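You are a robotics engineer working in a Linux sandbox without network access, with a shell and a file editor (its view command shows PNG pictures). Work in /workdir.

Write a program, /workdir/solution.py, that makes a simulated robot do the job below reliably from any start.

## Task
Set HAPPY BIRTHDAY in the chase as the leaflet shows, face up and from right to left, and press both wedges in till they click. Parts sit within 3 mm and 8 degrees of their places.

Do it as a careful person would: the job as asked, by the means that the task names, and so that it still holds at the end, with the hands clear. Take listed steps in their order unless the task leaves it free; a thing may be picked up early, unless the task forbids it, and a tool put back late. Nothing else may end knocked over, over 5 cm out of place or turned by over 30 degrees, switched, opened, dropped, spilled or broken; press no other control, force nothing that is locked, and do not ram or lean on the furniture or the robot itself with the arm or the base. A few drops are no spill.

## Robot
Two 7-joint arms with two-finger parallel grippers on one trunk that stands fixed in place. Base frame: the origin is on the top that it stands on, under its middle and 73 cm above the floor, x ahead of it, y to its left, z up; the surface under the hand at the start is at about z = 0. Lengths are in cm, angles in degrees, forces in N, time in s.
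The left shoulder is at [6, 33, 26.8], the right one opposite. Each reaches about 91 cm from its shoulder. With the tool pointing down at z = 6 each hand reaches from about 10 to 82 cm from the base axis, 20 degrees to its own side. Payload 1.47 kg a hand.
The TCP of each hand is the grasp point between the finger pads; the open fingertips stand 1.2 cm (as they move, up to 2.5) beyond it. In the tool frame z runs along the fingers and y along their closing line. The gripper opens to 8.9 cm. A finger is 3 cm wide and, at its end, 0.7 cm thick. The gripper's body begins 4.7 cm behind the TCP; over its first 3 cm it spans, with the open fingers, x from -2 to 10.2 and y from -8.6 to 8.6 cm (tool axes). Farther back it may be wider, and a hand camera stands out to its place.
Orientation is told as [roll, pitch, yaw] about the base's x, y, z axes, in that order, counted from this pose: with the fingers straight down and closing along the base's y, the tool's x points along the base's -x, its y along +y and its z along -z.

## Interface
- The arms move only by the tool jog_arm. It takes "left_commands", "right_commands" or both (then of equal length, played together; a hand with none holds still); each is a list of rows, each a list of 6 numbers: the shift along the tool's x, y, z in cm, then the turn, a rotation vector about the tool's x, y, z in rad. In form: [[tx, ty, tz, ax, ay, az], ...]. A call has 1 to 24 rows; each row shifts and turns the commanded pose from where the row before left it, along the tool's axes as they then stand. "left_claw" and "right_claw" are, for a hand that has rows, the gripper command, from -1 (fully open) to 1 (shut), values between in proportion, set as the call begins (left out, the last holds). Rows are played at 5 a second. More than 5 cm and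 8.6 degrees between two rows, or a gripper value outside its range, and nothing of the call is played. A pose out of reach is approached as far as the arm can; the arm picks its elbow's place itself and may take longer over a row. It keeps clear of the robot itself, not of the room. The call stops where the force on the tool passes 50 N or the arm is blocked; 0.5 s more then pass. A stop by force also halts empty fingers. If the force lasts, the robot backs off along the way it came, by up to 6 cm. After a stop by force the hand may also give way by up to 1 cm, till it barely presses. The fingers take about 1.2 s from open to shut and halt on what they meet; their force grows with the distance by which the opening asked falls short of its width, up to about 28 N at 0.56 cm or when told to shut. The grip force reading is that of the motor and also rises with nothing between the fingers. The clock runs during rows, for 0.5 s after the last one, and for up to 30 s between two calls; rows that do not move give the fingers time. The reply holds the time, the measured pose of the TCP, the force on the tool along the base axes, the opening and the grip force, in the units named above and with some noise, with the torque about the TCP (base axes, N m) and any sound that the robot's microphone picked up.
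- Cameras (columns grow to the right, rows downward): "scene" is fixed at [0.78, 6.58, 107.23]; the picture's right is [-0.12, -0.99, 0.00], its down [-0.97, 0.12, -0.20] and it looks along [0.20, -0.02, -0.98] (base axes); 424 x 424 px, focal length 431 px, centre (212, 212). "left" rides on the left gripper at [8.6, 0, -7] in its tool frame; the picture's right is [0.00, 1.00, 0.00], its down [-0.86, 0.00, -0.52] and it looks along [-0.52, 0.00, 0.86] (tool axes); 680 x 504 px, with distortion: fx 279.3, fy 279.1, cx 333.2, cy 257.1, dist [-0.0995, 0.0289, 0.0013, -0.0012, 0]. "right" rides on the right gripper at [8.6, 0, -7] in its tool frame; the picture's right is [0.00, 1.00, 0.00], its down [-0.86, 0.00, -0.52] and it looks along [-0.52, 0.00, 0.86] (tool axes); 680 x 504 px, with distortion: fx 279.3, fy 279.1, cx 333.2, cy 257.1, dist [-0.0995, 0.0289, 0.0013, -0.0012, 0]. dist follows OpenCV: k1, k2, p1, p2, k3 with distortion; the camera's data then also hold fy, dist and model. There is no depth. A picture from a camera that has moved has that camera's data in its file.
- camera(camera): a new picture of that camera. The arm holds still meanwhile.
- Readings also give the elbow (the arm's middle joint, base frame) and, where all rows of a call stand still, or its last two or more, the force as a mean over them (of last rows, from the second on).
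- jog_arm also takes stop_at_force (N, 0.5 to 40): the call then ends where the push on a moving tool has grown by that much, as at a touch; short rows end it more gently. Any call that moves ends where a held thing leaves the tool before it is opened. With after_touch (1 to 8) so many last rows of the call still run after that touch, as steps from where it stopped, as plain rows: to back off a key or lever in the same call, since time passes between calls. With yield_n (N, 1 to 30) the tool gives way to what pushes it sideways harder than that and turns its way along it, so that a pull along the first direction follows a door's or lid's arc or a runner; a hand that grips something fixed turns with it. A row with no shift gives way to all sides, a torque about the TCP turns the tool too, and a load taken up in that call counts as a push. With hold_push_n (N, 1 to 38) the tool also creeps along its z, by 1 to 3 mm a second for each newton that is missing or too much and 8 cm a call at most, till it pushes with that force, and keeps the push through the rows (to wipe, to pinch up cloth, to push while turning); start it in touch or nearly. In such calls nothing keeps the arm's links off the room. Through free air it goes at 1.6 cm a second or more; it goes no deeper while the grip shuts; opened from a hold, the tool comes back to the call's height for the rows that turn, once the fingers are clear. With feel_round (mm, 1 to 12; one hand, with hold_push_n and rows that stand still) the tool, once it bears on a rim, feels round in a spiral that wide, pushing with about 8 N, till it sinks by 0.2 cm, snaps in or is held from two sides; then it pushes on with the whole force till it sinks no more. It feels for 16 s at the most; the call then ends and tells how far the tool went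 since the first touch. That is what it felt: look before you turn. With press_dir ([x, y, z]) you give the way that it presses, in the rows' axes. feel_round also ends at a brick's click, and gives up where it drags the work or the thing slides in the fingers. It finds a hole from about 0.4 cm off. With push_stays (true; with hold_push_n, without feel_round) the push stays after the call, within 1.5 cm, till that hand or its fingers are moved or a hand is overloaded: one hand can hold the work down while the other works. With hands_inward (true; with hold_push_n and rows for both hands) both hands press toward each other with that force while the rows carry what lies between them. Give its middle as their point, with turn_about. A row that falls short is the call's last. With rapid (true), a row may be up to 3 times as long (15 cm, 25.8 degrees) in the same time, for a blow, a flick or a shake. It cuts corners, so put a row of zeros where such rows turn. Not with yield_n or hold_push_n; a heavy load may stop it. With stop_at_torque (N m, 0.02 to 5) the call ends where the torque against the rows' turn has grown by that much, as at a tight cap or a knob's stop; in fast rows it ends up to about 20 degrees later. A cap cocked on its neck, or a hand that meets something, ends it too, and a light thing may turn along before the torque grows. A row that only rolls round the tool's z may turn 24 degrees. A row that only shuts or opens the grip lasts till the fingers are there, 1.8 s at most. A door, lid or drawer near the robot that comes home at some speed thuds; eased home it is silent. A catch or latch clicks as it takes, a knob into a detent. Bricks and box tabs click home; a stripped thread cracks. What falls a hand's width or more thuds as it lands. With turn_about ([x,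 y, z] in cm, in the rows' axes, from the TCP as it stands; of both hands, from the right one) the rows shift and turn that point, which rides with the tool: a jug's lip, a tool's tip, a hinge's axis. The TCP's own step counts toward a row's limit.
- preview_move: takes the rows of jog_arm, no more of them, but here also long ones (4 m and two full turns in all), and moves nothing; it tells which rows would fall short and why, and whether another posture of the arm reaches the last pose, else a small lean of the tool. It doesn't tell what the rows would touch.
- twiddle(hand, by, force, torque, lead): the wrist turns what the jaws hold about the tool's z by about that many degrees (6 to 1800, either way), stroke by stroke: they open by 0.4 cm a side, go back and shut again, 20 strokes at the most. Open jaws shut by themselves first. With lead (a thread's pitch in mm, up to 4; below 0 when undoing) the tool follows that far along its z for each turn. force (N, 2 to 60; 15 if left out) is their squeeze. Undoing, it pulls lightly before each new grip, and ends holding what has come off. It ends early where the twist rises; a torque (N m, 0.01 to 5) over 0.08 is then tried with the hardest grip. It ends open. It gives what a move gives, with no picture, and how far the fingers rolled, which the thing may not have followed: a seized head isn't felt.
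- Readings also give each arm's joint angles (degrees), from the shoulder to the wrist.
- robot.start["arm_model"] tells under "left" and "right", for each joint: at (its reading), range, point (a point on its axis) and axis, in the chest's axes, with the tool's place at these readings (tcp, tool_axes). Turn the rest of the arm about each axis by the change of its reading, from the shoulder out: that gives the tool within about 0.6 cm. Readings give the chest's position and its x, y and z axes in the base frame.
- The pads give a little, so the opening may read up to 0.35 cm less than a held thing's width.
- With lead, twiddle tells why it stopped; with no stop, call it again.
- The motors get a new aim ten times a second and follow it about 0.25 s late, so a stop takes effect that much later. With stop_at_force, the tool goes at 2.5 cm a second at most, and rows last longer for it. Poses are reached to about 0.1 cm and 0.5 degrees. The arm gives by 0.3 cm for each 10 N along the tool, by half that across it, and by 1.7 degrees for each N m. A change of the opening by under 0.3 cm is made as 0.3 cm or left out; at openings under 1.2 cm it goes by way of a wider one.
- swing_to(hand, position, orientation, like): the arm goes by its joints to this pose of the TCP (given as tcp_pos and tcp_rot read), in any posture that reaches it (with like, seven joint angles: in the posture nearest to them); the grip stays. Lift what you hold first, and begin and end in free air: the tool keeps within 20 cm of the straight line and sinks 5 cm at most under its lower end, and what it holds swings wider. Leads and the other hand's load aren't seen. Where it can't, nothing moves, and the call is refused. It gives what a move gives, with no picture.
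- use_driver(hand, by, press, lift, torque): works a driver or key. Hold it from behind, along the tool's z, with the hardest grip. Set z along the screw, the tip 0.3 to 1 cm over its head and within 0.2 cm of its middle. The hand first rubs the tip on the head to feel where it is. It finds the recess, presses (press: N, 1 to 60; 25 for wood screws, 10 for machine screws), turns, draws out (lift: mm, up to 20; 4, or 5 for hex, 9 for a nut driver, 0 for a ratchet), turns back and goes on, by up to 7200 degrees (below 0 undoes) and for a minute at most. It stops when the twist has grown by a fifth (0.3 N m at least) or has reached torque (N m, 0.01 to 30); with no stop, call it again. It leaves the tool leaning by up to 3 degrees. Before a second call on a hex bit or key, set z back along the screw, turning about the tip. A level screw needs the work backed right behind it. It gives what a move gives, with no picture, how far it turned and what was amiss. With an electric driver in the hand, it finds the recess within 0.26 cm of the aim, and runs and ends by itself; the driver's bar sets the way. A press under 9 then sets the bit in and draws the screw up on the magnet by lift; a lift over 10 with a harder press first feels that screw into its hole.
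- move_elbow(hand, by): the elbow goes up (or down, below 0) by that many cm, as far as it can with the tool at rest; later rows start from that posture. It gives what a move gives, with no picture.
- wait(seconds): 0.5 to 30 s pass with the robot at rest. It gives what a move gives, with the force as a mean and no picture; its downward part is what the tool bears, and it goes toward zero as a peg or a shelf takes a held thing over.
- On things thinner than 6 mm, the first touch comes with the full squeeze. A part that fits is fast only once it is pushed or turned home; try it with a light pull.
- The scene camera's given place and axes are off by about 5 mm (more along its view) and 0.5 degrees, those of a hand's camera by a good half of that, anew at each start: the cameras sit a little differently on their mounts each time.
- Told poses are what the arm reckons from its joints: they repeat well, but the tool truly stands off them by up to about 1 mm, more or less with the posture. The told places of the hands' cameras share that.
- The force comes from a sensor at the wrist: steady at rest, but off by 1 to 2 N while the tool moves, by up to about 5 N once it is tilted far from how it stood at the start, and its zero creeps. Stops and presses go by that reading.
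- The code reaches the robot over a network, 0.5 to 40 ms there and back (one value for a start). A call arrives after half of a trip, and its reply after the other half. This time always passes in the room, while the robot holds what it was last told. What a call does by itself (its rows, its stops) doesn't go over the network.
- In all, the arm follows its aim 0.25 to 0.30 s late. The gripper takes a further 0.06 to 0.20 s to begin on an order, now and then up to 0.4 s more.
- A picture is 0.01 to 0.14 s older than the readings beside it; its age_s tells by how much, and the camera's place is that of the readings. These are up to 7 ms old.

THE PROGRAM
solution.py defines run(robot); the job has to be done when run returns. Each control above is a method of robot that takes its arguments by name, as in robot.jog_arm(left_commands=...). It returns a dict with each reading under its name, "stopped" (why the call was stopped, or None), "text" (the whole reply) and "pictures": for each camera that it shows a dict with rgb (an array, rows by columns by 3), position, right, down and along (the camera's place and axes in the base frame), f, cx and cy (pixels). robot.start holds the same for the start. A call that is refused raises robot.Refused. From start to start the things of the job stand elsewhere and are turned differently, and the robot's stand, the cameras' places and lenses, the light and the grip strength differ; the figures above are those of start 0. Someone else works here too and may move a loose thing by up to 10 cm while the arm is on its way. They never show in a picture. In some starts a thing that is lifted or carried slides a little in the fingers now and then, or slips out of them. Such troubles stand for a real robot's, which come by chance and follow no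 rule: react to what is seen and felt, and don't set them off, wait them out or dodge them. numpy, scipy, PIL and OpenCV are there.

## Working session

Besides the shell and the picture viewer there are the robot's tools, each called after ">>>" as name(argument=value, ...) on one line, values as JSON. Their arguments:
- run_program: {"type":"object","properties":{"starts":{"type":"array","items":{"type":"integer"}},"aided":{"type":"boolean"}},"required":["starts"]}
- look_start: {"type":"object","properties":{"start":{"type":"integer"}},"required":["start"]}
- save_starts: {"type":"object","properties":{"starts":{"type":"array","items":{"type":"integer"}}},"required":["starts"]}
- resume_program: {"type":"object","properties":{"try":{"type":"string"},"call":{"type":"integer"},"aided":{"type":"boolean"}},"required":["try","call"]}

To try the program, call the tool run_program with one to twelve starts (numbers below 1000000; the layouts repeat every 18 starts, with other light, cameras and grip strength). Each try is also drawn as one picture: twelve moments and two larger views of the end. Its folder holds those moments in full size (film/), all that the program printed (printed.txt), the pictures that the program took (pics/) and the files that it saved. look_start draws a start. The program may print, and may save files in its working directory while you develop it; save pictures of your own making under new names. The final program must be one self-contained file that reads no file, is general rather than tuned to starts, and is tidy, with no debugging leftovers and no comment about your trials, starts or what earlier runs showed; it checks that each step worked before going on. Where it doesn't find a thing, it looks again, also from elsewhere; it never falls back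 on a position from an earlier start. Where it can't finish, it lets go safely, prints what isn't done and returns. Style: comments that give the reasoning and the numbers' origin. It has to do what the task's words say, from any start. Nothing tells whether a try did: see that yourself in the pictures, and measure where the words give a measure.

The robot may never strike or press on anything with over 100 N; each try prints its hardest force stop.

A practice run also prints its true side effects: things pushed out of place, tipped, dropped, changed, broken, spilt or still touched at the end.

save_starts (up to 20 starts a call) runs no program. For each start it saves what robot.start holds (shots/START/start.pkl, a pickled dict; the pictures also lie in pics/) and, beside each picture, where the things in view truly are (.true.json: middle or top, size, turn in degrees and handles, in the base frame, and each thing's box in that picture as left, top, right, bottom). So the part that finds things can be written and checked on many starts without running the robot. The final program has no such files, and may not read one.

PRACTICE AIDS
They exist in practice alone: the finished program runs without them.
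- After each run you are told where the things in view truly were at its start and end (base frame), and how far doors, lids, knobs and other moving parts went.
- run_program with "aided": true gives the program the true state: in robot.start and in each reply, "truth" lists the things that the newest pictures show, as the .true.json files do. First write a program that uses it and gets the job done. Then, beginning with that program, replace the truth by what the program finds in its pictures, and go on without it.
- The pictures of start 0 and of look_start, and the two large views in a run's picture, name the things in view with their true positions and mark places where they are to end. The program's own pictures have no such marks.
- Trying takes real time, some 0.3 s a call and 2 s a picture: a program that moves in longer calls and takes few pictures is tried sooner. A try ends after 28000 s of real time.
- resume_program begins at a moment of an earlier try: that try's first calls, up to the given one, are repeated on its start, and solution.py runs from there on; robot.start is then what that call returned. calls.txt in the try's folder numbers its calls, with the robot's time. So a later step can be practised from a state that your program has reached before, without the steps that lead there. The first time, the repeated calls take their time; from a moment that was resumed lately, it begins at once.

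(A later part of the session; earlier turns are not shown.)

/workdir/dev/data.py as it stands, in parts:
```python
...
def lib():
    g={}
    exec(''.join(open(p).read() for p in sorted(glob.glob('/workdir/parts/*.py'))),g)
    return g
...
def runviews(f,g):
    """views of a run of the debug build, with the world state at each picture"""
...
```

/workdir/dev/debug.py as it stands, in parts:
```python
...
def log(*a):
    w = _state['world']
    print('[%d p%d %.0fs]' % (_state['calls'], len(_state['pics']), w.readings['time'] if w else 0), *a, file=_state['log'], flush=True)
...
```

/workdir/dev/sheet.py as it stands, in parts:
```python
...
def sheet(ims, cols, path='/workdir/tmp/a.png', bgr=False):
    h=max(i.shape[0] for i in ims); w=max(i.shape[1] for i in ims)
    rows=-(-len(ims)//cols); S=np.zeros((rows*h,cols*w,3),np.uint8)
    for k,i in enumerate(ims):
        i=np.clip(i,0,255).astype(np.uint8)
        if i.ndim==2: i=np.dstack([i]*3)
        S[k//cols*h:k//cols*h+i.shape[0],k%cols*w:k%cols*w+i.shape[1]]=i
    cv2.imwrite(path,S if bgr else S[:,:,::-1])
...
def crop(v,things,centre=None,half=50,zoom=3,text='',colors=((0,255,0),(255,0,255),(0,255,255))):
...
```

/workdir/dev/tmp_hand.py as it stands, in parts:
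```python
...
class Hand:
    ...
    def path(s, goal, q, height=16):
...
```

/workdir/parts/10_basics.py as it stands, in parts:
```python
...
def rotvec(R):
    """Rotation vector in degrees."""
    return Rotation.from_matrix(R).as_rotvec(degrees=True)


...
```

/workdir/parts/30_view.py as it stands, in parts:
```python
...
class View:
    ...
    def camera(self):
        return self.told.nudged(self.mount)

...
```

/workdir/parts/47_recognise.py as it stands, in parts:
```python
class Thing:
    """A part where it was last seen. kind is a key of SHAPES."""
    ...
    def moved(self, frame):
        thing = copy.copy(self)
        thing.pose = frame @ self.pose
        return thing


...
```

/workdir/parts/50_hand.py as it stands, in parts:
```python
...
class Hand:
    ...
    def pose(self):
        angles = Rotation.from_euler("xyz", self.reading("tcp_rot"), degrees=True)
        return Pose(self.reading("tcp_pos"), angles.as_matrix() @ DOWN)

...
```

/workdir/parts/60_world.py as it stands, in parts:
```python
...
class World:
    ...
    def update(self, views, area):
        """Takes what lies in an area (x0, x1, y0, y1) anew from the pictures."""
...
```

>>> run_program(starts=[0,1,16])

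```text
start 0: the program ran to its end; ended at 277 s after 183 calls; force stops 0; side effects: none; picture: runs/012_start0/film.png
truly, at the start (base frame, cm): type chase middle [30.4, -0.1, 1.9], turned -104.0 degrees; spacing bar middle [47.9, 11.7, 1.6], turned -80.0 degrees; star block middle [37.5, -14.5, 2.1], turned 178.0 degrees; letter h block middle [41.5, 29.7, 2.1], turned -77.0 degrees; letter a block middle [15.8, 7.9, 1.2], turned -41.0 degrees; letter p block middle [38.6, 23.2, 2.1], turned 95.0 degrees; letter p block middle [46.5, -30.3, 2.1], turned -71.0 degrees; letter y block middle [10.4, 19.2, 1.2], turned -121.0 degrees; star block middle [21.8, 34.4, 2.1], turned -71.0 degrees; letter b block middle [32.9, 32.7, 2.1], turned -65.0 degrees; letter i block middle [43.4, -20.5, 2.1], turned 28.0 degrees; letter r block middle [21.8, -14.6, 2.1], turned 15.0 degrees; letter t block middle [21.8, -28.0, 2.1], turned 178.0 degrees; letter h block middle [46.1, -34.8, 2.1], turned 89.0 degrees; letter d block middle [39.1, -36.7, 2.1], turned -70.0 degrees; letter a block middle [32.1, -36.7, 2.1], turned -58.0 degrees
truly, at the end (base frame, cm): type chase middle [30.4, -0.1, 1.9], turned -104.0 degrees; spacing bar middle [30.4, -0.1, 2.7], turned 76.0 degrees; star block middle [30.7, -7.5, 3.2], turned 76.0 degrees; letter h block middle [41.5, 29.7, 2.1], turned -77.0 degrees; letter a block middle [15.8, 7.9, 1.2], turned -41.0 degrees; letter p block middle [32.7, 0.6, 3.2], turned -103.0 degrees; letter p block middle [32.2, -1.4, 3.2], turned -104.0 degrees; letter y block middle [10.4, 19.2, 1.2], turned -121.0 degrees; star block middle [21.8, 34.4, 2.1], turned -71.0 degrees; letter b block middle [32.9, 32.7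, 2.1], turned -65.0 degrees; letter i block middle [43.4, -20.5, 2.1], turned 28.0 degrees; letter r block middle [21.8, -14.6, 2.1], turned 15.0 degrees; letter t block middle [21.8, -28.0, 2.1], turned 178.0 degrees; letter h block middle [31.3, -5.2, 3.2], turned -104.0 degrees; letter d block middle [39.1, -36.7, 2.1], turned -70.0 degrees; letter a block middle [31.7, -3.3, 3.2], turned -104.0 degrees
~~~~~~~~~~^^
  File "solution.py", line 1742, in work
    self.fill(place)
    ~~~~~~~~~^^^^^^^
  File "solution.py", line 1736, in fill
    raise Trouble(f"no {place.kind}")
<run_path>.Trouble: no Y

start 1: the program ran to its end; ended at 451 s after 255 calls; force stops 1, the hardest at 50 N; side effects: none; picture: runs/012_start1/film.png
truly, at the start (base frame, cm): type chase middle [29.3, -10.2, 1.9], turned -81.0 degrees; spacing bar middle [41.0, -12.0, 1.6], turned -90.0 degrees; star block middle [45.6, -18.5, 2.1], turned -109.0 degrees; letter h block middle [32.7, 24.0, 2.1], turned 153.0 degrees; letter a block middle [15.5, -5.5, 1.2], turned -85.0 degrees; letter p block middle [42.4, 22.3, 2.1], turned 6.0 degrees; letter p block middle [47.9, -35.0, 2.1], turned 105.0 degrees; letter y block middle [14.2, 14.2, 1.2], turned -144.0 degrees; star block middle [10.4, 6.5, 1.2], turned 18.0 degrees; letter b block middle [48.3, 11.8, 2.1], turned -42.0 degrees; letter i block middle [37.0, -24.2, 2.1], turned -162.0 degrees; letter r block middle [29.3, -28.0, 2.1], turned 114.0 degrees; letter t block middle [14.8, -17.7, 1.2], turned -26.0 degrees; letter h block middle [45.3, -44.8, 2.1], turned 74.0 degrees; letter d block middle [40.7, -42.0, 2.1], turned -86.0 degrees; letter a block middle [32.0, -42.9, 2.1], turned -108.0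 degrees
truly, at the end (base frame, cm): type chase middle [29.3, -10.2, 1.9], turned -81.0 degrees; spacing bar middle [29.3, -10.2, 2.7], turned 99.0 degrees; star block middle [32.5, -16.5, 3.2], turned 100.0 degrees; letter h block middle [32.7, 24.0, 2.1], turned 153.0 degrees; letter a block middle [15.5, -5.5, 1.2], turned -85.0 degrees; letter p block middle [31.2, -8.6, 3.2], turned -81.0 degrees; letter p block middle [31.5, -10.6, 3.2], turned -81.0 degrees; letter y block middle [14.2, 14.2, 1.2], turned -144.0 degrees; star block middle [10.4, 6.5, 1.2], turned 18.0 degrees; letter b block middle [48.3, 11.8, 2.1], turned -42.0 degrees; letter r block middle [29.3, -28.0, 2.1], turned 114.0 degrees; letter t block middle [14.8, -17.7, 1.2], turned -26.0 degrees; letter h block middle [32.0, -13.3, 3.4], turned -171.0 degrees; letter d block middle [40.7, -42.0, 2.1], turned -86.0 degrees; letter a block middle [27.5, -13.2, 3.7], turned -80.0 degrees; letter y block middle [30.8, -6.5, 3.2], turned -81.0 degrees
Looking from elsewhere: the right arm finds no clear way
Looking from elsewhere: the right arm finds no clear way
~~~~~~~^^
  File "solution.py", line 1742, in work
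    self.fill(place)
    ~~~~~~~~~^^^^^^^
  File "solution.py", line 1736, in fill
    raise Trouble(f"no {place.kind}")
<run_path>.Trouble: no star

start 16: the program ran to its end; ended at 318 s after 203 calls; force stops 0; side effects: none; picture: runs/012_start16/film.png
truly, at the start (base frame, cm): type chase middle [24.5, 3.0, 1.9], turned -90.0 degrees; spacing bar middle [36.0, 3.0, 1.6], turned -90.0 degrees; star block middle [41.5, 1.6, 2.1], turned -61.0 degrees; letter h block middle [29.0, 29.9, 2.1], turned -137.0 degrees; letter a block middle [11.3, 12.9, 1.2], turned -81.0 degrees; letter p block middle [33.4, 34.3, 2.1], turned 31.0 degrees; letter p block middle [38.0, -32.5, 2.1], turned 175.0 degrees; star block middle [16.6, 26.4, 2.1], turned -155.0 degrees; letter b block middle [43.6, 27.9, 2.1], turned 84.0 degrees; letter i block middle [30.1, -18.8, 2.1], turned -105.0 degrees; letter r block middle [19.0, -23.3, 2.1], turned -44.0 degrees; letter t block middle [7.9, -20.2, 1.2], turned -110.0 degrees; letter h block middle [26.7, -32.7, 2.1], turned 85.0 degrees; letter d block middle [27.9, -28.0, 2.1], turned -158.0 degrees; letter a block middle [38.5, -26.9, 2.1], turned 155.0 degrees; letter y block middle [23.4, 19.2, 2.1], turned 89.0 degrees
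truly, at the end (base frame, cm): type chase middle [24.5, 3.0, 1.9], turned -90.0 degrees; spacing bar middle [24.5, 3.0, 2.7], turned 90.0 degrees; star block middle [26.6, -4.1, 3.2], turned -90.0 degrees; letter h block middle [26.6, -1.8, 3.2], turned -90.0 degrees; letter a block middle [26.6, 0.2, 3.2], turned -90.0 degrees; letter p block middle [26.6, 2.2, 3.2], turned -90.0 degrees; letter p block middle [26.6, 4.2, 3.2], turned -90.0 degrees; letter y block middle [19.1, 39.1, 2.1], turned 26.0 degrees; star block middle [16.5, 26.4, 2.1], turned -154.0 degrees; letter i block middle [30.1, -18.8, 2.1], turned -105.0 degrees; letter r block middle [19.0, -23.3, 2.1], turned -44.0 degrees; letter t block middle [7.9, -20.2, 1.2], turned -110.0 degrees; letter h block middle [26.7, -32.7, 2.1], turned 85.0 degrees; letter d block middle [27.9, -28.0, 2.1], turned -158.0 degrees; letter y block middle [26.6, 6.2, 3.2], turned -90.0 degrees; locking wedge middle [36.3, 19.6, 1.6], turned -130.0 degrees
~~~~~~~^^
  File "solution.py", line 1742, in work
    self.fill(place)
    ~~~~~~~~~^^^^^^^
  File "solution.py", line 1736, in fill
    raise Trouble(f"no {place.kind}")
<run_path>.Trouble: no star
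```

```bash
cd /workdir; cut -c1-230 runs/012_start0/log.txt | grep -v '^ *File\|^    \|~~' | sed 's/  */ /g' | head -90
```

```text
[52 p23 76s] [('bar', 0.64), ('wedge', 0.85), ('wedge', 0.7), ('star', 0.72), ('H', 0.65), ('B', 0.68), ('A', 0.77), ('P', 0.69), ('T', 0.79), ('Y', 0.75), ('star', 0.84), ('A', 0.83), ('Y', 0.72), ('P', 0.88), ('H', 0.87), ('D', 
[55 p24 82s] pick bar left True 0.73 [ 0.07 -0.11 -0. -0. 0. 0.48] [48.03 11.78 1.6 ]
[59 p24 87s] gripped bar 1.6 27.9
[62 p25 93s] held 0.77 [ 0.05 -0.01 -0.11 0. -0.05 0.17] 1.6
[62 p25 93s] chase 0.77 [0.04 0.1 0.01 0.07 0.09 0.47]
[64 p25 96s] down True [ 0.01 -0.01 0.64] aim [-0. 0. 0.64] F [ 0.46 -0.2 -0.5 ] M [ 0. 0.08 -0. ]
[65 p25 96s] ! jog_arm stopped in row 1 (left hand): it sank and bears again, or is held from two sides; the commanded pose is now the measured one {}
[65 p25 108s] time: 108.4
left_tcp_pos: [30.51, -0.08, 4.76]
left_tcp_rot: [-0.3, -0.4, -104.4]
left_ft_force: [-0.5, -0.1, 0.4]
left_mean force: [-0.94, -0.32, 4.6]
left_moment: [0.02, 0.02, 0.08]
left_finger_gap: 1.6
left_grip_force: 27.3
left_joint angles: [48.8, 8.5, 4.3, 141.0, -0.3, 30.6, 128.9]
left_elbow:
[65 p25 108s] felt None [-0.01 -0.04 -0.2 ] aim [-0.01 -0.04 -0.2 ] F [ 0.22 -0.46 0.4 ] M [-0.02 0.01 0.08]
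[68 p26 111s] chase 0.74 [ 0. -0. -0.04 0.05 0.09 0.03]
[68 p26 111s] sits 0.85 [ 0.01 0.04 -0.25 1.54 -1.18 -0.28]
[71 p27 114s] pick star left True 0.84 [ 0.05 -0.05 -0. -0. -0. 0.03] [ 37.67 -14.49 1.98]
[75 p27 119s] gripped star 2.64 27.9
[80 p28 128s] pick star left True 0.79 [ 0.05 0.03 -0. 0. -0. 0.12] [ 37.72 -14.46 1.97]
[84 p28 133s] gripped star 2.6 27.8
[87 p29 140s] held 0.7 [ 0.03 -0. -0.17 0.01 0.76 -0.02] 2.6
[87 p29 140s] chase 0.73 [ 0.01 -0.03 0.05 0.13 0.04 -0.05]
[89 p29 142s] down False [-0.33 0.27 1.11] aim [-0.35 0.25 1.15] F [ 0.27 0.17 -0.2 ] M [-0.02 0.05 -0. ]
[90 p29 146s] bar True [-0.36 -0.18 1.24] aim [-0.35 -0.18 1.15] F [-0.04 1.02 -0.1 ] M [ 0.01 0.03 -0.02]
[91 p29 148s] down 0.29 False [-0.35 -0.13 0.33] aim [-0.35 -0.18 0.29] F [ 0.25 0.26 -0.4 ] M [ 0.02 0.01 -0.01]
[92 p29 151s] slid True [ 0.1 -0.14 0.29] aim [ 0.1 -0.18 0.29] F [-1.19 0.22 -0.51] M [ 0.01 0.05 -0.03]
[95 p30 154s] chase 0.75 [-0.01 -0. 0. -0.01 0.04 -0. ]
[95 p30 154s] sits 0.74 [ 0.04 -0.06 -0.11 -0. -1.35 0.09]
[99 p31 162s] pick H right True 0.78 [-0.02 -0. -0. -0. 0. 2.49] [ 46.17 -34.75 1.97]
[103 p31 166s] gripped H 2.6 27.7
[106 p32 173s] held 0.67 [-0.11 0.01 0.09 0. 1.13 0.07] 2.6
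[106 p32 173s] chase 0.72 [-0.04 -0.02 -0.03 -0.05 -0.1 -0.55]
[108 p32 176s] down False [-0.38 0.26 1.15] aim [-0.35 0.25 1.15] F [ 0.07 0.12 -0.3 ] M [0. 0. 0.]
[109 p32 179s] bar True [-0.42 -0.17 1.19] aim [-0.35 -0.17 1.15] F [ 0.09 0.85 -0.3 ] M [ 0.06 0.01 -0.01]
[110 p32 181s] down 0.55 False [-0.38 -0.17 0.48] aim [-0.35 -0.17 0.55] F [ 0.12 -0.07 -0.4 ] M [0.03 0.01 0.01]
[111 p32 184s] slid True [-0.03 -0.16 0.61] aim [-0.03 -0.17 0.55] F [-1. 0.26 -0.2 ] M [ 0.04 0.06 -0. ]
[114 p33 186s] chase 0.71 [ 0.01 -0.03 -0.01 0. -0.06 0.04]
[114 p33 186s] sits 0.84 [ 0.09 -0.13 -0.04 -1.15 -3.46 0.58]
[117 p34 194s] pick A right True 0.8 [ 0.04 0.02 -0. -0. -0. -1.75] [ 32.15 -36.7 1.97]
[121 p34 198s] gripped A 2.6 28.4
[124 p35 202s] held 0.74 [ 0.07 -0.03 0.02 0.01 -1.47 -0. ] 2.6
[124 p35 202s] chase 0.75 [-0.01 -0.02 -0.02 0.04 -0.07 -0. ]
[126 p35 205s] down False [-0.32 0.24 1.1 ] aim [-0.35 0.25 1.15] F [-0.02 0.1 -0.2 ] M [-0. 0. 0.01]
[127 p35 209s] bar True [-0.38 -0.17 1.17] aim [-0.35 -0.17 1.15] F [-0.05 1.02 -0.2 ] M [0.05 0. 0.02]
[128 p35 210s] down 0.45 False [-0.38 -0.15 0.46] aim [-0.35 -0.17 0.45] F [ 0. -0. -0.4] M [0.04 0. 0. ]
[129 p35 214s] slid True [ 0.1 -0.15 0.48] aim [ 0.1 -0.17 0.45] F [-1.12 -0.08 0.1 ] M [ 0.03 0.02 -0. ]
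[132 p36 216s] chase 0.77 [-0.01 0. -0. -0.02 0.01 -0.01]
[132 p36 216s] sits 0.86 [ 0.28 0.01 -0.07 1.56 -8.17 1.91]
[135 p37 219s] pick P right True 0.78 [-0.01 -0.05 0. 0. 0. 0.44] [ 46.52 -30.28 1.97]
[139 p37 224s] gripped P 2.6 28.0
[142 p38 227s] held 0.7 [ 0.05 -0.03 0.05 0.01 -1.84 -0.02] 2.6
[142 p38 227s] chase 0.77 [ 0. -0.03 0.01 -0.02 -0.02 0.03]
[144 p38 230s] down False [-0.34 0.29 1.14] aim [-0.35 0.25 1.15] F [-0.1 -0.03 -0.3 ] M [ 0.01 -0.03 0. ]
[145 p38 233s] bar True [-0.36 -0.12 1.14] aim [-0.35 -0.12 1.15] F [ 0.14 0.65 -0.4 ] M [ 0.07 -0.02 0.01]
[146 p38 235s] down 0.48 False [-0.36 -0.13 0.47] aim [-0.35 -0.12 0.48] F [-0.27 0.24 -0.4 ] M [ 0.03 -0.02 0. ]
[147 p38 238s] slid True [ 0.05 -0.14 0.51] aim [ 0.05 -0.12 0.48] F [-1.29 0.19 0.2 ] M [0.03 0.01 0.01]
[150 p39 240s] chase 0.76 [-0. 0.03 -0.04 -0.04 0.05 -0.01]
[150 p39 240s] sits 0.73 [ 0.09 -0.07 -0.05 0.03 -3.04 -0.19]
[153 p40 246s] pick P right True 0.82 [-0.06 0.04 -0. 0. -0. -0.56] [38.67 23.15 1.97]
[157 p40 250s] gripped P 2.6 28.1
[160 p41 256s] held 0.69 [ 0.12 -0.03 0.11 0. -2.12 -0.04] 2.6
[160 p41 256s] chase 0.73 [ 0.02 -0. 0.05 0.03 -0.14 0.05]
[162 p41 258s] down False [-0.37 0.22 1.18] aim [-0.35 0.25 1.15] F [-0.12 0.07 -0.6 ] M [ 0. -0.01 0. ]
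[163 p41 262s] bar True [-0.35 -0.19 1.14] aim [-0.35 -0.19 1.15] F [ 0.09 0.44 -0.6 ] M [ 0.06 -0.04 0.02]
[164 p41 263s] down 0.53 False [-0.39 -0.15 0.55] aim [-0.35 -0.19 0.53] F [-0.39 -0.1 -0.1 ] M [ 0.06 -0.05 0.02]
[165 p41 266s] slid False [ 0.06 -0.18 0.54] aim [ 0.25 -0.19 0.53] F [-2.28 -0.37 0.1 ] M [0.05 0. 0.01]
[168 p42 269s] chase 0.79 [ 0. -0.03 -0.05 -0.04 0.08 -0.03]
[168 p42 269s] sits 0.82 [ 0.04 -0.07 0.04 -0.44 -2.58 1.13]
[174 p42 275s] TROUBLE the left arm has no way there (it found no way there; nothing moved)
[175 p42 275s] TROUBLE the left arm has no way there (it found no way there; nothing moved)
[176 p42 275s] TROUBLE the left arm has no way there (it found no way there; nothing moved)
[177 p42 275s] TROUBLE the left arm has no way there (it found no way there; nothing moved)
[178 p42 275s] TROUBLE the left arm has no way there (it found no way there; nothing moved)
[179 p42 275s] TROUBLE the left arm has no way there (it found no way there; nothing moved)
[180 p42 275s] TROUBLE the left arm has no way there (it found no way there; nothing moved)
[181 p42 275s] TROUBLE the left arm has no way there (it found no way there; nothing moved)
[182 p42 275s] TROUBLE the left arm has no way there (it found no way there; nothing moved)
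[183 p42 275s] TROUBLE the left arm has no way there (it found no way there; nothing moved)
[183 p42 275s] Traceback (most recent call last):
<run_path>.Trouble: no Y

[183 p42 275s] end
```

```bash
cd /workdir && cat > dev/show.sh <<'E'
#!/bin/bash
# show.sh RUN [grep pattern]
f=$(ls -d runs/$1*| head -1)/log.txt
sed 's/  */ /g; s/\[ /[/g; s/ \]/]/g; s/0\. /0 /g; s/-0 /0 /g' $f | grep '^\[' | grep -E "${2:-.}" | cut -c1-${3:-170}
E
chmod +x dev/show.sh; dev/show.sh 012_start1 'pick|held|sits|!|TROUB|DROP|look|True|felt|gripped' | head -80; echo; dev/show.sh 012_start16 'held|sits|!|TROUB|DROP|look|felt|gripped|pick' | head -60
```

```text
[81 p29 164s] pick bar right True 0.74 [0.05 0.06 0 0 0 0.44] [40.94 -11.92 1.6]
[85 p29 169s] gripped bar 1.59 28.3
[88 p30 175s] held 0.74 [0.02 0.02 0.15 0 -2.41 0.2] 1.59
[90 p30 178s] down True [0.05 0 0.53] aim [0 0 0.52] F [-0.01 0.51 1.1] M [-0.08 -0.09 -0.02]
[91 p30 178s] ! jog_arm stopped in row 1 (right hand): it sank and bears again, or is held from two sides; the commanded pose is now the measured one {}
[91 p30 185s] felt None [-0.01 -0.1 0.1] aim [-0.01 -0.1 0.1] F [0.18 0.48 0.1] M [-0.04 -0.03 0.]
[94 p31 187s] sits 0.84 [0.01 -0.11 -0.23 -2.99 -1.29 -0.08]
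[97 p32 193s] pick star right True 0.83 [-0.04 0.08 0 0 0 -0.75] [45.53 -18.4 1.97]
[101 p32 198s] gripped star 2.59 27.5
[104 p33 204s] held 0.74 [0.11 0.05 -0.19 -0.01 1.73 0.04] 2.59
[107 p33 210s] bar True [-0.37 -0.15 1.24] aim [-0.35 -0.14 1.15] F [0 1.22 -0.4] M [0 0.03 -0.03]
[108 p33 211s] down 0.27 True [-0.38 -0.1 0.9] aim [-0.35 -0.15 0.9] F [0.41 1.25 -0.2] M [0.03 0.06 -0.03]
[109 p33 213s] slid True [-0.05 -0.1 0.98] aim [-0.05 -0.15 0.9] F [0.2 1.79 0.3] M [0 0.02 -0.04]
[110 p33 213s] ! jog_arm stopped in row 1 (right hand): the force on the tool passed its limit at 50 N (the readings are from after the stop); the commanded pose is now t
[112 p34 216s] sits 0.47 [-0.24 0.02 0.09 2.15 3.62 0.8]
[115 p35 220s] pick H right True 0.82 [0.04 -0.05 0 0 0 1.] [45.32 -44.76 1.97]
[119 p35 225s] gripped H 2.59 28.0
[122 p36 232s] held 0.69 [-0.09 -0.05 0.06 0.01 0.48 0.18] 2.59
[124 p36 234s] down True [-0.39 0.29 2.37] aim [-0.35 0.25 2.37] F [-0.21 -0.06 0.8] M [-0.06 -0.03 -0.02]
[125 p36 235s] bar True [-0.38 0.18 2.38] aim [-0.35 0.24 2.35] F [0.13 0.18 0.4] M [-0.03 0 -0.01]
[126 p36 236s] down 0.51 True [-0.4 0.2 2.38] aim [-0.35 0.24 2.35] F [0.41 0.03 0.6] M [-0.04 0.03 -0.03]
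[130 p37 242s] sits 0.32 [-0.04 -0.27 -0.05 -5.73 -2.43 4.35]
[133 p38 248s] pick A right True 0.83 [0.11 0.05 0 0 0 -1.62] [32.03 -42.88 1.97]
[137 p38 252s] gripped A 2.59 27.4
[140 p39 256s] held 0.69 [0.16 0.06 -0.07 -0.01 -0.64 0.16] 2.59
[142 p39 257s] down True [-0.33 0.24 2.82] aim [-0.35 0.25 2.7] F [0.3 -0.05 1.] M [-0.05 0 -0.03]
[143 p39 259s] bar True [-0.33 0.25 2.82] aim [-0.35 0.25 2.7] F [-0.02 -0.1 0.9] M [-0.04 -0.03 -0.02]
[144 p39 260s] down 0.37 True [-0.35 0.29 2.82] aim [-0.35 0.25 2.7] F [0.36 -0.26 0.7] M [0 0.06 -0.03]
[148 p40 266s] sits 0.33 [-0.3 0.19 0.61 4.5 0.24 5.83]
[151 p41 270s] pick P right True 0.77 [0.06 0.05 0 0 0 0.93] [47.84 -34.92 1.97]
[155 p41 275s] gripped P 2.59 27.8
[158 p42 280s] held 0.62 [0.02 0.06 -0.03 0 -0.19 0.] 2.59
[161 p42 286s] bar True [-0.4 -0.08 1.21] aim [-0.35 -0.08 1.15] F [0.22 1.28 0.] M [0.02 0.06 -0.03]
[163 p42 289s] slid True [-0.15 -0.06 0.4] aim [-0.15 -0.07 0.42] F [0.73 1.3 0.1] M [0.01 0.03 -0.02]
[166 p43 291s] sits 0.53 [-0.17 0.03 0.03 1.73 6.92 1.27]
[169 p44 301s] pick P right True 0.83 [-0.05 -0.05 0 0 0 0.72] [42.29 22.36 1.97]
[173 p44 306s] gripped P 2.0 27.6
[176 p45 309s] held 0.7 [-0.04 0.03 0.05 0.51 0 -0.04] 2.0
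[183 p46 321s] pick P right True 0.63 [0.08 -0.02 0 0 0 0.54] [43.08 4.48 1.97]
[187 p46 326s] gripped P 2.59 28.1
[190 p47 330s] held 0.64 [0.08 0.06 -0.04 0 0.18 -0.04] 2.59
[193 p47 335s] bar True [-0.37 -0.11 1.19] aim [-0.35 -0.11 1.15] F [0.35 1.46 0.3] M [0 0.08 -0.03]
[198 p48 342s] sits 0.81 [0.05 -0.09 0.07 -0.65 -1.74 -0.6]
[201 p49 346s] pick Y right True 0.68 [0.19 -0.09 0 0 0 -0.34] [30.96 13.11 1.97]
[205 p49 351s] gripped Y 2.59 27.7
[208 p50 354s] held 0.63 [-0.05 0.06 0.01 -0.01 2.41 0.1] 2.59
[211 p50 360s] bar True [-0.35 -0.13 1.21] aim [-0.35 -0.13 1.15] F [0.43 1.35 0.01] M [0.01 0.08 -0.03]
[213 p50 364s] slid True [-0.05 -0.1 0.51] aim [-0.05 -0.12 0.48] F [0.48 1.03 0.1] M [0.05 0.04 -0.03]
[216 p51 366s] sits 0.71 [-0.15 0.12 0.02 5.27 -0.72 0.99]
[219 p52 375s] pick star right True 0.71 [0.03 -0.02 0 0 0 44.84] [10.41 6.54 1.08]
[223 p53 384s] pick star right True 0.77 [0.03 0.01 0 0 0 -44.86] [10.38 6.54 1.07]
[227 p54 393s] pick star right True 0.71 [-0.01 -0.03 0 0 0 -44.78] [10.42 6.54 1.08]
[231 p55 402s] pick star right True 0.77 [0.04 0.02 0 0 0 44.55] [10.42 6.59 1.07]
[235 p56 410s] pick star right True 0.71 [-0.06 0.05 0 0 0 -44.89] [10.39 6.52 1.08]
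[239 p57 419s] pick star right True 0.76 [0.07 0.01 0 0 0 44.48] [10.41 6.59 1.07]
[243 p58 427s] pick star right True 0.71 [-0.06 0.04 0 0 0 -44.37] [10.4 6.52 1.08]
[247 p59 435s] pick star right True 0.76 [0.08 0.03 0 0 0 44.58] [10.41 6.6 1.07]
[251 p60 443s] pick star right True 0.71 [-0.07 0.01 0 0 0 -44.56] [10.41 6.52 1.08]
[255 p61 451s] pick star right True 0.76 [0.08 0.04 0 0 0 44.79] [10.42 6.61 1.07]

[45 p20 71s] pick bar left True 0.65 [0.09 -0.05 0 0 0 -0.03] [35.88 3.07 1.6]
[49 p20 76s] gripped bar 1.6 27.7
[52 p21 82s] held 0.8 [-0.04 -0.03 -0.1 0 0.01 -0.01] 1.6
[55 p21 86s] ! jog_arm stopped in row 1 (left hand): it sank and bears again, or is held from two sides; the commanded pose is now the measured one {}
[55 p21 100s] felt None [0.05 0.09 -0.12] aim [0.05 0.09 -0.12] F [-0.1 0 0.8] M [0.05 0.13 0.05]
[58 p22 103s] sits 0.88 [0.03 0 -0.22 1.54 -1.34 0.01]
[61 p23 107s] pick star left True 0.85 [0.03 -0.07 0 0 0 -0.08] [41.33 1.57 1.97]
[65 p23 112s] gripped star 2.6 28.0
[68 p24 116s] held 0.75 [0.18 -0.03 -0.16 0.02 0.04 -0.12] 2.6
[76 p25 130s] sits 0.82 [-0.04 -0.1 -0.12 -0.52 0.29 0.08]
[80 p26 139s] pick H right True 0.79 [-0.05 -0.05 0 0 0 0.49] [28.87 29.89 1.97]
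[84 p26 145s] gripped H 2.6 28.0
[87 p27 153s] held 0.59 [-0.21 -0.03 -0.07 0.02 0.8 0.16] 2.6
[95 p28 165s] sits 0.7 [0.01 -0.07 -0.08 0.14 -2.43 0.89]
[99 p29 170s] pick A right True 0.82 [-0.02 0.01 0 0 0 0.14] [11.18 12.86 1.07]
[103 p29 175s] gripped A 2.6 27.3
[107 p30 179s] held 0.56 [0.04 0.04 0.01 -0.01 0.9 0.13] 2.6
[115 p31 192s] sits 0.67 [0 0.09 0.01 4.55 -1.91 0.72]
[118 p32 196s] pick P right True 0.8 [0.02 0 0 0 0 -1.01] [33.26 34.28 1.97]
[122 p32 200s] gripped P 2.6 28.0
[125 p33 205s] held 0.61 [0.18 0.04 0.02 -0.01 0.38 0.05] 2.6
[133 p34 218s] sits 0.75 [0 0.1 0.12 4.46 -2.19 0.51]
[136 p35 226s] pick P right True 0.72 [-0.06 0.01 0 0 0 0.33] [37.9 -32.46 1.98]
[140 p35 232s] gripped P 1.99 28.2
[143 p36 238s] held 0.58 [-0.02 0.14 0.03 1.31 0 -0.2] 1.99
[150 p37 251s] pick P right True 0.77 [-0.06 -0.12 0 0 0 0.46] [37.74 -0.12 1.97]
[154 p37 256s] gripped P 2.6 27.9
[157 p38 260s] held 0.58 [0.12 0.04 0.06 -0.01 -0.54 0.14] 2.6
[165 p39 272s] sits 0.75 [0.02 0.04 0.03 3.8 -1.97 1.35]
[168 p40 275s] pick Y right True 0.85 [0.04 -0.07 0 0 0 -0.4] [23.32 19.22 1.97]
[172 p40 280s] gripped Y 2.6 27.7
[175 p41 286s] held 0.61 [-0.17 -0.03 -0.05 0.01 0.02 0.08] 2.6
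[183 p42 298s] sits 0.84 [-0.03 -0.07 -0.13 1.16 -2.6 -0.6]
[186 p43 303s] pick star right True 0.84 [0.02 -0.04 0 0 0 0.41] [16.52 26.36 1.97]
[190 p43 308s] gripped star 2.65 28.0
[195 p43 316s] TROUBLE the right arm has no way there (it found no way there; nothing moved)
[196 p43 316s] TROUBLE the right arm has no way there (it found no way there; nothing moved)
[197 p43 316s] TROUBLE the right arm has no way there (it found no way there; nothing moved)
[198 p43 316s] TROUBLE the right arm has no way there (it found no way there; nothing moved)
[199 p43 316s] TROUBLE the right arm has no way there (it found no way there; nothing moved)
[200 p43 316s] TROUBLE the right arm has no way there (it found no way there; nothing moved)
[201 p43 316s] TROUBLE the right arm has no way there (it found no way there; nothing moved)
[202 p43 316s] TROUBLE the right arm has no way there (it found no way there; nothing moved)
[203 p43 316s] TROUBLE the right arm has no way there (it found no way there; nothing moved)
```

View /workdir/runs/012_start1/film.png

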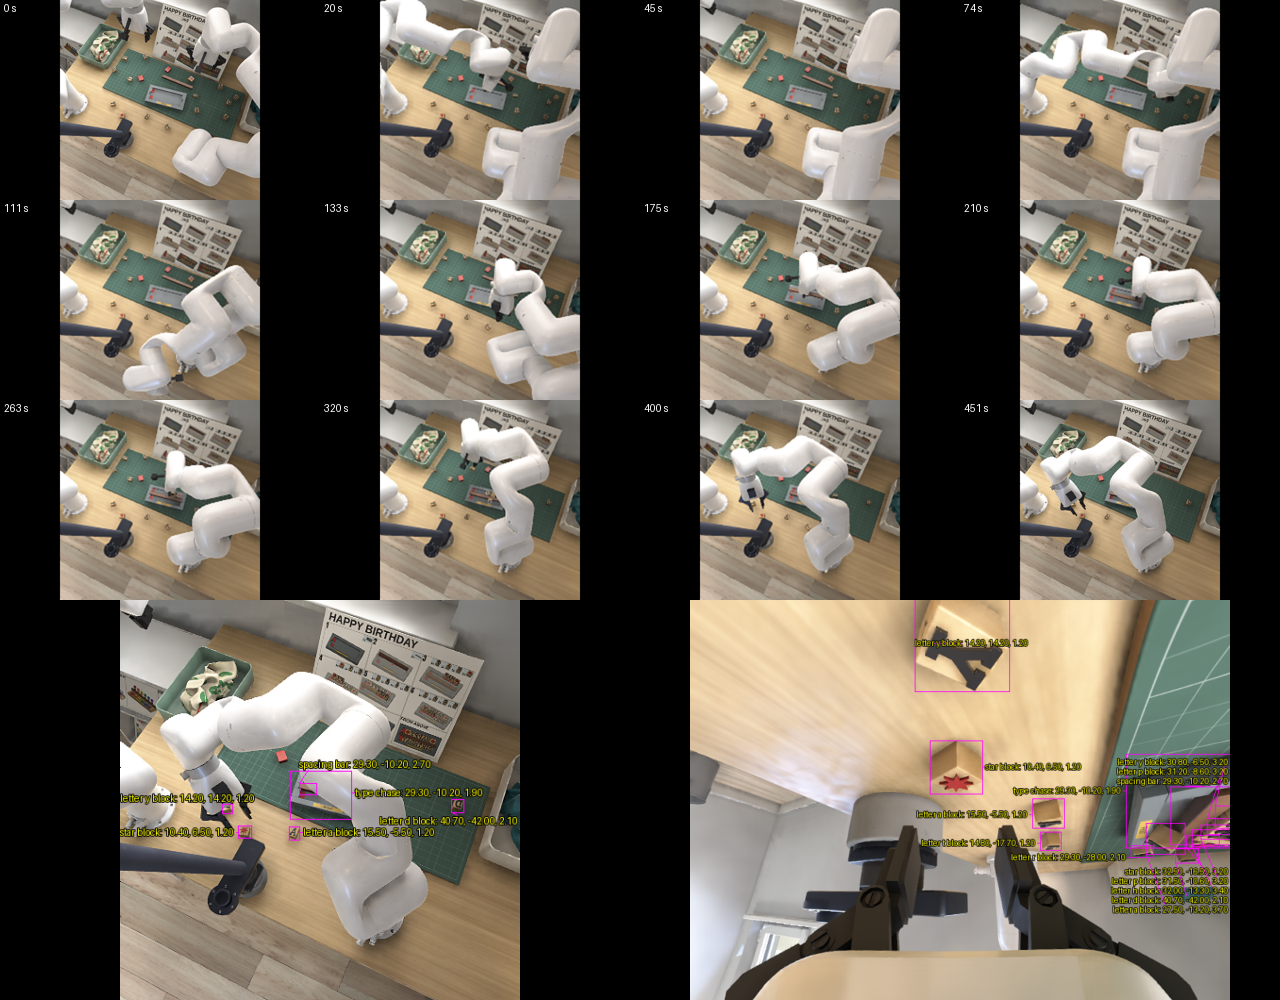

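```bash
cd /workdir && dev/show.sh 012_start1 . 330 | sed -n 2,24p; cat > dev/pv.py <<'E'
"""pv.py RUN i j ... : crops about the fingertips with overlays of what was believed"""
import sys; sys.path.insert(0,'/workdir/dev')
from sheet import *
G=lib(); globals().update(G)
V=runviews(sys.argv[1],G); ims=[]
for a in sys.argv[2:]:
    v=V[int(a.rstrip('fn'))]
    th=[] if 'n' in a else ([Thing('chase',v.chase)] if v.chase else [])+([v.held.moved(v.tool)] if v.held else [])+[t.moved(v.chase) for t in v.set]+v.loose
    c=v.camera((0,0,10)) if 'f' in a else v.tool((0,0,6))
    ims.append(crop(v,th,c,half=250 if 'f' in a else 125,zoom=1 if 'f' in a else 2,text=a))
sheet(ims,3 if len(ims)>4 else 2)
E
python3 dev/pv.py 012_start1 29 30 31n 32 33n 35n
```

```text
[81 p29 164s] pick bar right True 0.74 [0.05 0.06 0 0 0 0.44] [40.94 -11.92 1.6]
[85 p29 169s] gripped bar 1.59 28.3
[88 p30 175s] held 0.74 [0.02 0.02 0.15 0 -2.41 0.2] 1.59
[88 p30 175s] chase 0.73 [0.01 0.02 0.01 0 -0.11 -0.02]
[90 p30 178s] down True [0.05 0 0.53] aim [0 0 0.52] F [-0.01 0.51 1.1] M [-0.08 -0.09 -0.02]
[91 p30 178s] ! jog_arm stopped in row 1 (right hand): it sank and bears again, or is held from two sides; the commanded pose is now the measured one {}
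[91 p30 185s] time: 184.9
[91 p30 185s] felt None [-0.01 -0.1 0.1] aim [-0.01 -0.1 0.1] F [0.18 0.48 0.1] M [-0.04 -0.03 0.]
[94 p31 187s] chase 0.7 [0.01 0.04 0 -0.02 0 0.06]
[94 p31 187s] sits 0.84 [0.01 -0.11 -0.23 -2.99 -1.29 -0.08]
[97 p32 193s] pick star right True 0.83 [-0.04 0.08 0 0 0 -0.75] [45.53 -18.4 1.97]
[101 p32 198s] gripped star 2.59 27.5
[104 p33 204s] held 0.74 [0.11 0.05 -0.19 -0.01 1.73 0.04] 2.59
[104 p33 204s] chase 0.7 [0.04 -0.11 -0.04 0.06 0.05 -0.03]
[106 p33 206s] down False [-0.38 0.23 1.14] aim [-0.35 0.25 1.15] F [0.26 0.36 -0.] M [-0.04 0.04 -0.01]
[107 p33 210s] bar True [-0.37 -0.15 1.24] aim [-0.35 -0.14 1.15] F [0 1.22 -0.4] M [0 0.03 -0.03]
[108 p33 211s] down 0.27 True [-0.38 -0.1 0.9] aim [-0.35 -0.15 0.9] F [0.41 1.25 -0.2] M [0.03 0.06 -0.03]
[109 p33 213s] slid True [-0.05 -0.1 0.98] aim [-0.05 -0.15 0.9] F [0.2 1.79 0.3] M [0 0.02 -0.04]
[110 p33 213s] ! jog_arm stopped in row 1 (right hand): the force on the tool passed its limit at 50 N (the readings are from after the stop); the commanded pose is now the measured one {}
[112 p34 216s] chase 0.73 [-0.02 0.09 0.09 -0.04 0.06 0.04]
[112 p34 216s] sits 0.47 [-0.24 0.02 0.09 2.15 3.62 0.8]
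[115 p35 220s] pick H right True 0.82 [0.04 -0.05 0 0 0 1.] [45.32 -44.76 1.97]
[119 p35 225s] gripped H 2.59 28.0
```

View /workdir/tmp/a.png

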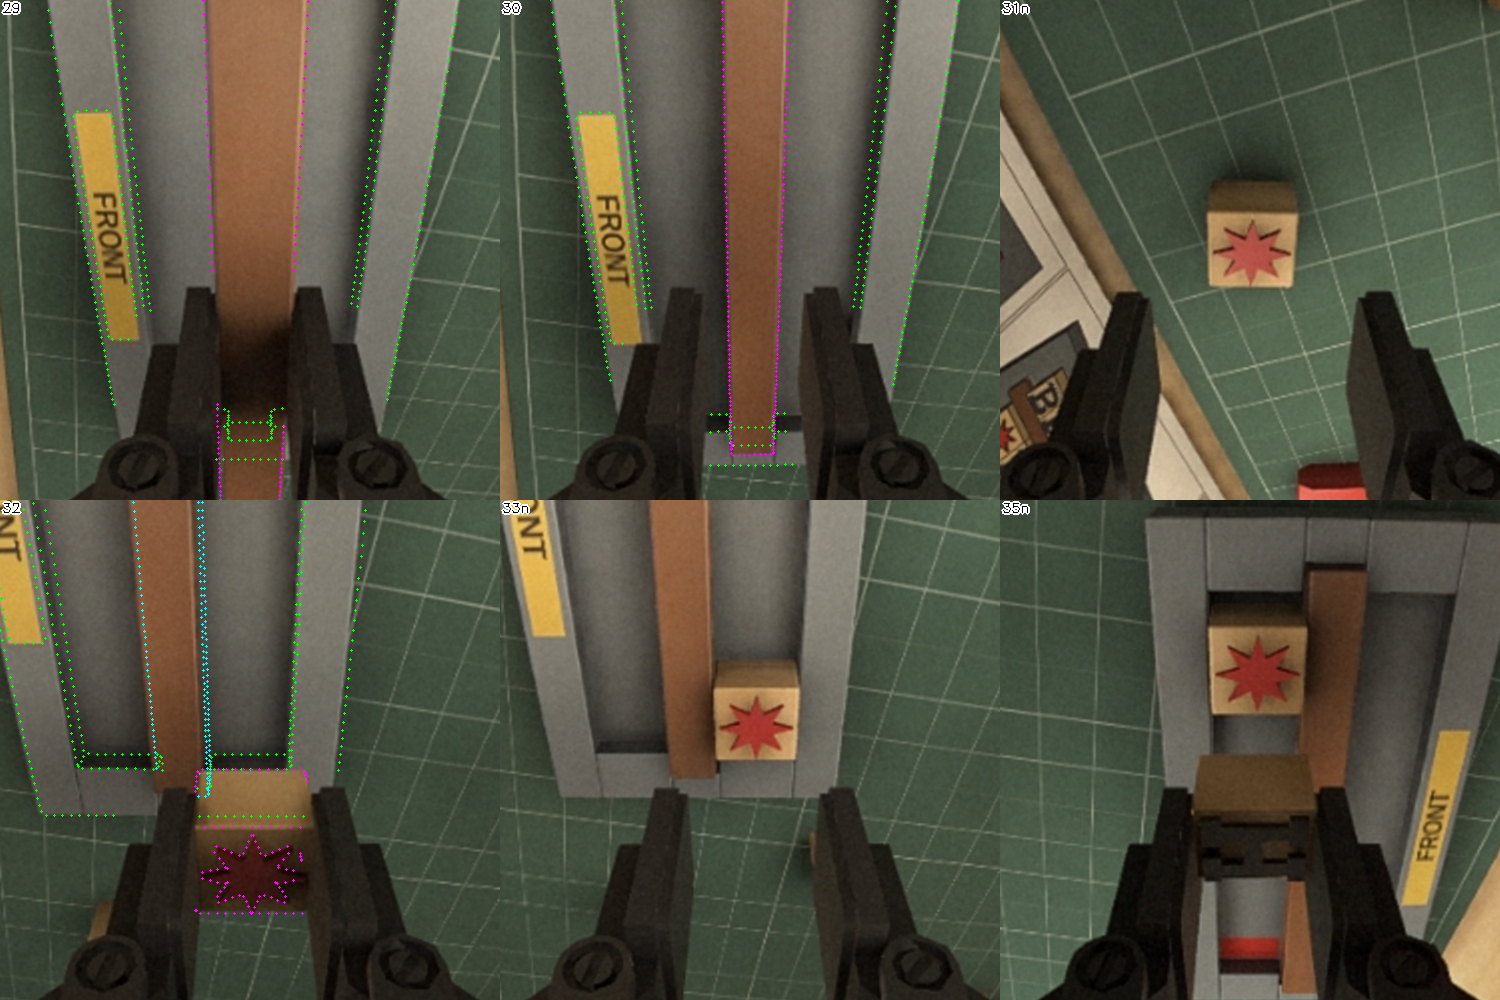

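```bash
cd /workdir && cp solution.py tmp/keep.py && cat > solution.py <<'E'
import numpy as np
def run(robot):
    def tell(r,w): print(w,r['right_tcp_pos'],r['right_tcp_rot'],r['right_ft_force'],r['right_moment'],r['right_finger_gap'],r['right_joint angles'],(r.get('stopped') or '')[:60])
    tell(robot.start,'start')
    robot.camera(camera='right')
    for k in range(10):
        r=robot.jog_arm(right_commands=[[0,0,0.08,0,0,0]]); tell(r,k)
        if abs(np.array(r['right_ft_force'])).max()>12: break
    robot.camera(camera='right')
E
sed -n 104,113p runs/012_start1/calls.txt
```

```text
104 204.8 s jog_arm
105 206.5 s jog_arm
106 210.0 s jog_arm
107 211.3 s jog_arm
108 213.3 s jog_arm
109 214.3 s jog_arm
110 215.7 s jog_arm
111 215.7 s camera
112 218.5 s swing_to
113 220.4 s jog_arm
```

>>> resume_program(try="012_start1", call=107)

```text
start 1: the program ran to its end; ended at 216 s after 9 calls; force stops 0; side effects: type bar is still touched; type is still touched; picture: runs/013_start1/film.png
truly, at the start (base frame, cm): type chase middle [29.3, -10.2, 1.9], turned -81.0 degrees; spacing bar middle [41.0, -12.0, 1.6], turned -90.0 degrees; star block middle [45.6, -18.5, 2.1], turned -109.0 degrees; letter h block middle [32.7, 24.0, 2.1], turned 153.0 degrees; letter a block middle [15.5, -5.5, 1.2], turned -85.0 degrees; letter p block middle [42.4, 22.3, 2.1], turned 6.0 degrees; letter p block middle [47.9, -35.0, 2.1], turned 105.0 degrees; letter y block middle [14.2, 14.2, 1.2], turned -144.0 degrees; star block middle [10.4, 6.5, 1.2], turned 18.0 degrees; letter b block middle [48.3, 11.8, 2.1], turned -42.0 degrees; letter i block middle [37.0, -24.2, 2.1], turned -162.0 degrees; letter r block middle [29.3, -28.0, 2.1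], turned 114.0 degrees; letter t block middle [14.8, -17.7, 1.2], turned -26.0 degrees; letter h block middle [45.3, -44.8, 2.1], turned 74.0 degrees; letter d block middle [40.7, -42.0, 2.1], turned -86.0 degrees; letter a block middle [32.0, -42.9, 2.1], turned -108.0 degrees
truly, at the end (base frame, cm): type chase middle [29.3, -10.2, 1.9], turned -81.0 degrees; spacing bar middle [29.3, -10.2, 2.7], turned 99.0 degrees; star block middle [32.4, -16.3, 3.5], turned 100.0 degrees; letter h block middle [32.7, 24.0, 2.1], turned 153.0 degrees; letter a block middle [15.5, -5.5, 1.2], turned -85.0 degrees; letter p block middle [42.4, 22.3, 2.1], turned 6.0 degrees; letter p block middle [47.9, -35.0, 2.1], turned 105.0 degrees; letter y block middle [14.2, 14.2, 1.2], turned -144.0 degrees; star block middle [10.4, 6.5, 1.2], turned 18.0 degrees; letter b block middle [48.3, 11.8, 2.1], turned -42.0 degrees; letter i block middle [37.0, -24.2, 2.1], turned -162.0 degrees; letter r block middle [29.3, -28.0, 2.1], turned 114.0 degrees; letter t block middle [14.8, -17.7, 1.2], turned -26.0 degrees; letter h block middle [45.3, -44.8, 2.1], turned 74.0 degrees; letter d block middle [40.7, -42.0, 2.1], turned -86.0 degrees; letter y block middle [31.0, 13.0, 2.1], turned 8.0 degrees
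start [32.32, -15.98, 5.99] [0.1, -1.9, -80.4] [0.7, 0.3, 0.0] [-0.05, 0.04, -0.03] 2.59 [33.2, -9.7, 0.4, 159.8, -3.3, 30.6, -63.2] 
0 [32.34, -15.97, 5.95] [0.1, -1.8, -80.3] [0.3, -0.3, 1.6] [0.05, 0.06, -0.01] 2.59 [33.2, -9.6, 0.4, 159.8, -3.2, 30.5, -63.3] 
1 [32.33, -16.03, 5.95] [0.2, -1.7, -80.4] [0.7, 1.5, 2.3] [0.12, 0.08, -0.06] 2.59 [33.2, -9.7, 0.3, 159.9, -3.1, 30.4, -63.5] 
2 [32.32, -16.01, 5.93] [0.0, -1.7, -80.4] [-0.4, -0.6, 5.9] [0.06, 0.18, -0.01] 2.59 [33.2, -9.6, 0.2, 159.8, -3.0, 30.6, -63.6] 
3 [32.33, -16.01, 5.92] [-0.1, -1.7, -80.4] [-1.2, -1.4, 8.8] [0.09, 0.24, 0.0] 2.59 [33.2, -9.5, 0.1, 159.7, -2.8, 30.6, -63.8] 
4 [32.33, -16.01, 5.92] [-0.1, -1.7, -80.4] [-1.5, -1.2, 8.6] [0.05, 0.2, 0.0] 2.59 [33.2, -9.5, 0.1, 159.7, -2.8, 30.6, -63.8] 
5 [32.33, -16.01, 5.92] [-0.2, -1.6, -80.3] [-2.1, -2.4, 11.5] [0.1, 0.3, 0.03] 2.59 [33.2, -9.5, 0.1, 159.6, -2.6, 30.7, -64.0] 
6 [32.33, -16.01, 5.91] [-0.1, -1.5, -80.3] [-1.6, -2.5, 13.3] [0.11, 0.29, 0.03] 2.59 [33.3, -9.5, 0.1, 159.8, -2.6, 30.5, -64.1]
```

```bash
cd /workdir && cp tmp/keep.py solution.py; python3 - <<'E'
import sys; sys.path.insert(0,'/workdir/dev')
from data import *
G=lib(); globals().update(G); np.set_printoptions(precision=2,suppress=True,linewidth=200)
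V=runviews('012_start1',G)
for i in range(28,37):
    v=V[i]; print(i,v.hand,v.chase.p,rotvec(v.chase.R),v.tool.p,v.held and v.held.pose.p,v.mount)
E
dev/show.sh 012_start1 . 900 | head -1; grep -n "time: 184" -A22 runs/012_start1/log.txt | head -30; ls runs/012_start1
```

```text
28 right [ 29.32 -10.12   2.  ] [  0.     0.   -80.41] [ 40.99 -11.91   8.67] None [-0.16  0.26 -0.57  0.03  0.19 -0.18]
29 right [ 29.32 -10.12   2.  ] [  0.     0.   -80.41] [ 29.28 -10.08   9.76] [-0.    0.    2.85] [-0.16  0.26 -0.57  0.03  0.19 -0.18]
30 right [ 29.34 -10.13   2.01] [ -0.08  -0.09 -80.43] [ 29.19 -10.18   9.76] None [-0.16  0.26 -0.57  0.03  0.19 -0.18]
31 right [ 29.39 -10.14   2.01] [ -0.1   -0.07 -80.37] [ 45.49 -18.64   9.43] None [-0.16  0.26 -0.57  0.03  0.19 -0.18]
32 right [ 29.39 -10.14   2.01] [ -0.1   -0.07 -80.37] [ 32.61 -16.44  10.47] [-0.27 -0.    3.58] [-0.16  0.26 -0.57  0.03  0.19 -0.18]
33 right [ 29.29 -10.19   1.97] [ -0.02  -0.08 -80.4 ] [ 32.28 -16.07  11.72] None [-0.16  0.26 -0.57  0.03  0.19 -0.18]
34 right [ 29.37 -10.15   2.06] [ -0.01   0.   -80.36] [ 45.04 -45.3    9.43] None [-0.16  0.26 -0.57  0.03  0.19 -0.18]
35 right [ 29.37 -10.15   2.06] [ -0.01   0.   -80.36] [ 32.12 -13.92  10.56] [0.6  0.   3.58] [-0.16  0.26 -0.57  0.03  0.19 -0.18]
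36 right [ 29.2  -10.14   2.  ] [  0.06   0.   -80.48] [ 32.22 -14.13  12.82] None [-0.16  0.26 -0.57  0.03  0.19 -0.18]
[77 p28 156s] [('bar', 0.61), ('wedge', 0.52), ('wedge', 0.53), ('star', 0.73), ('A', 0.67), ('Y', 0.74), ('A', 0.63), ('T', 0.78), ('R', 0.84), ('H', 0.84), ('D', 0.81), ('P', 0.86), ('P', 0.86), ('B', 0.85), ('H', 0.85), ('I', 0.86), ('Y', 0.81), ('star', 0.82)] [] [array([0.05, 0 , 0.09, 0.01, -0.08, 0.07]), array([-0.16, 0.26, -0.57, 0.03, 0.19, -0.18])] [29.32 -10.12 2.]
8:[91 p30 185s] time: 184.9
9-left_tcp_pos: [27.99, 29.68, 48.02]
10-left_tcp_rot: [0.1, 20.0, -180.0]
11-left_ft_force: [0.0, -0.6, -0.4]
12-left_mean force: [-0.08, -0.59, -0.28]
13-left_moment: [0.08, -0.01, 0.04]
14-left_finger_gap: 0.0
15-left_grip_force: 22.3
16-left_joint angles: [13.7, -55.9, 0.0, 121.7, -4.5, 94.6, 12.6]
17-left_el
18-[91 p30 185s]    felt None [-0.01 -0.1   0.1 ] aim [-0.01 -0.1   0.1 ] F [0.18 0.48 0.1 ] M [-0.04 -0.03  0.  ]
19-[94 p31 187s]   chase 0.7 [ 0.01  0.04  0.   -0.02  0.    0.06]
20-[94 p31 187s]   sits 0.84 [ 0.01 -0.11 -0.23 -2.99 -1.29 -0.08]
21-[97 p32 193s] pick star right True 0.83 [-0.04  0.08 -0.    0.   -0.   -0.75] [ 45.53 -18.4    1.97]
22-[101 p32 198s]   gripped star 2.59 27.5
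23-[104 p33 204s]   held 0.74 [ 0.11  0.05 -0.19 -0.01  1.73  0.04] 2.59
24-[104 p33 204s]   chase 0.7 [ 0.04 -0.11 -0.04  0.06  0.05 -0.03]
25-[106 p33 206s]    down False [-0.38  0.23  1.14] aim [-0.35  0.25  1.15] F [ 0.26  0.36 -0.  ] M [-0.04  0.04 -0.01]
26-[107 p33 210s]    bar True [-0.37 -0.15  1.24] aim [-0.35 -0.14  1.15] F [ 0.    1.22 -0.4 ] M [ 0.    0.03 -0.03]
27-[108 p33 211s]    down 0.27 True [-0.38 -0.1   0.9 ] aim [-0.35 -0.15  0.9 ] F [ 0.41  1.25 -0.2 ] M [ 0.03  0.06 -0.03]
28-[109 p33 213s]    slid True [-0.05 -0.1   0.98] aim [-0.05 -0.15  0.9 ] F [0.2  1.79 0.3 ] M [ 0.    0.02 -0.04]
29-[110 p33 213s]    ! jog_arm stopped in row 1 (right hand): the force on the tool passed its limit at 50 N (the readings are from after the stop); the commanded pose is now the measured one {}
30-[112 p34 216s]   chase 0.73 [-0.02  0.09  0.09 -0.04  0.06  0.04]
calls.txt
film
film.png
log.txt
pics
pics.pkl
printed.txt
solution.py
```

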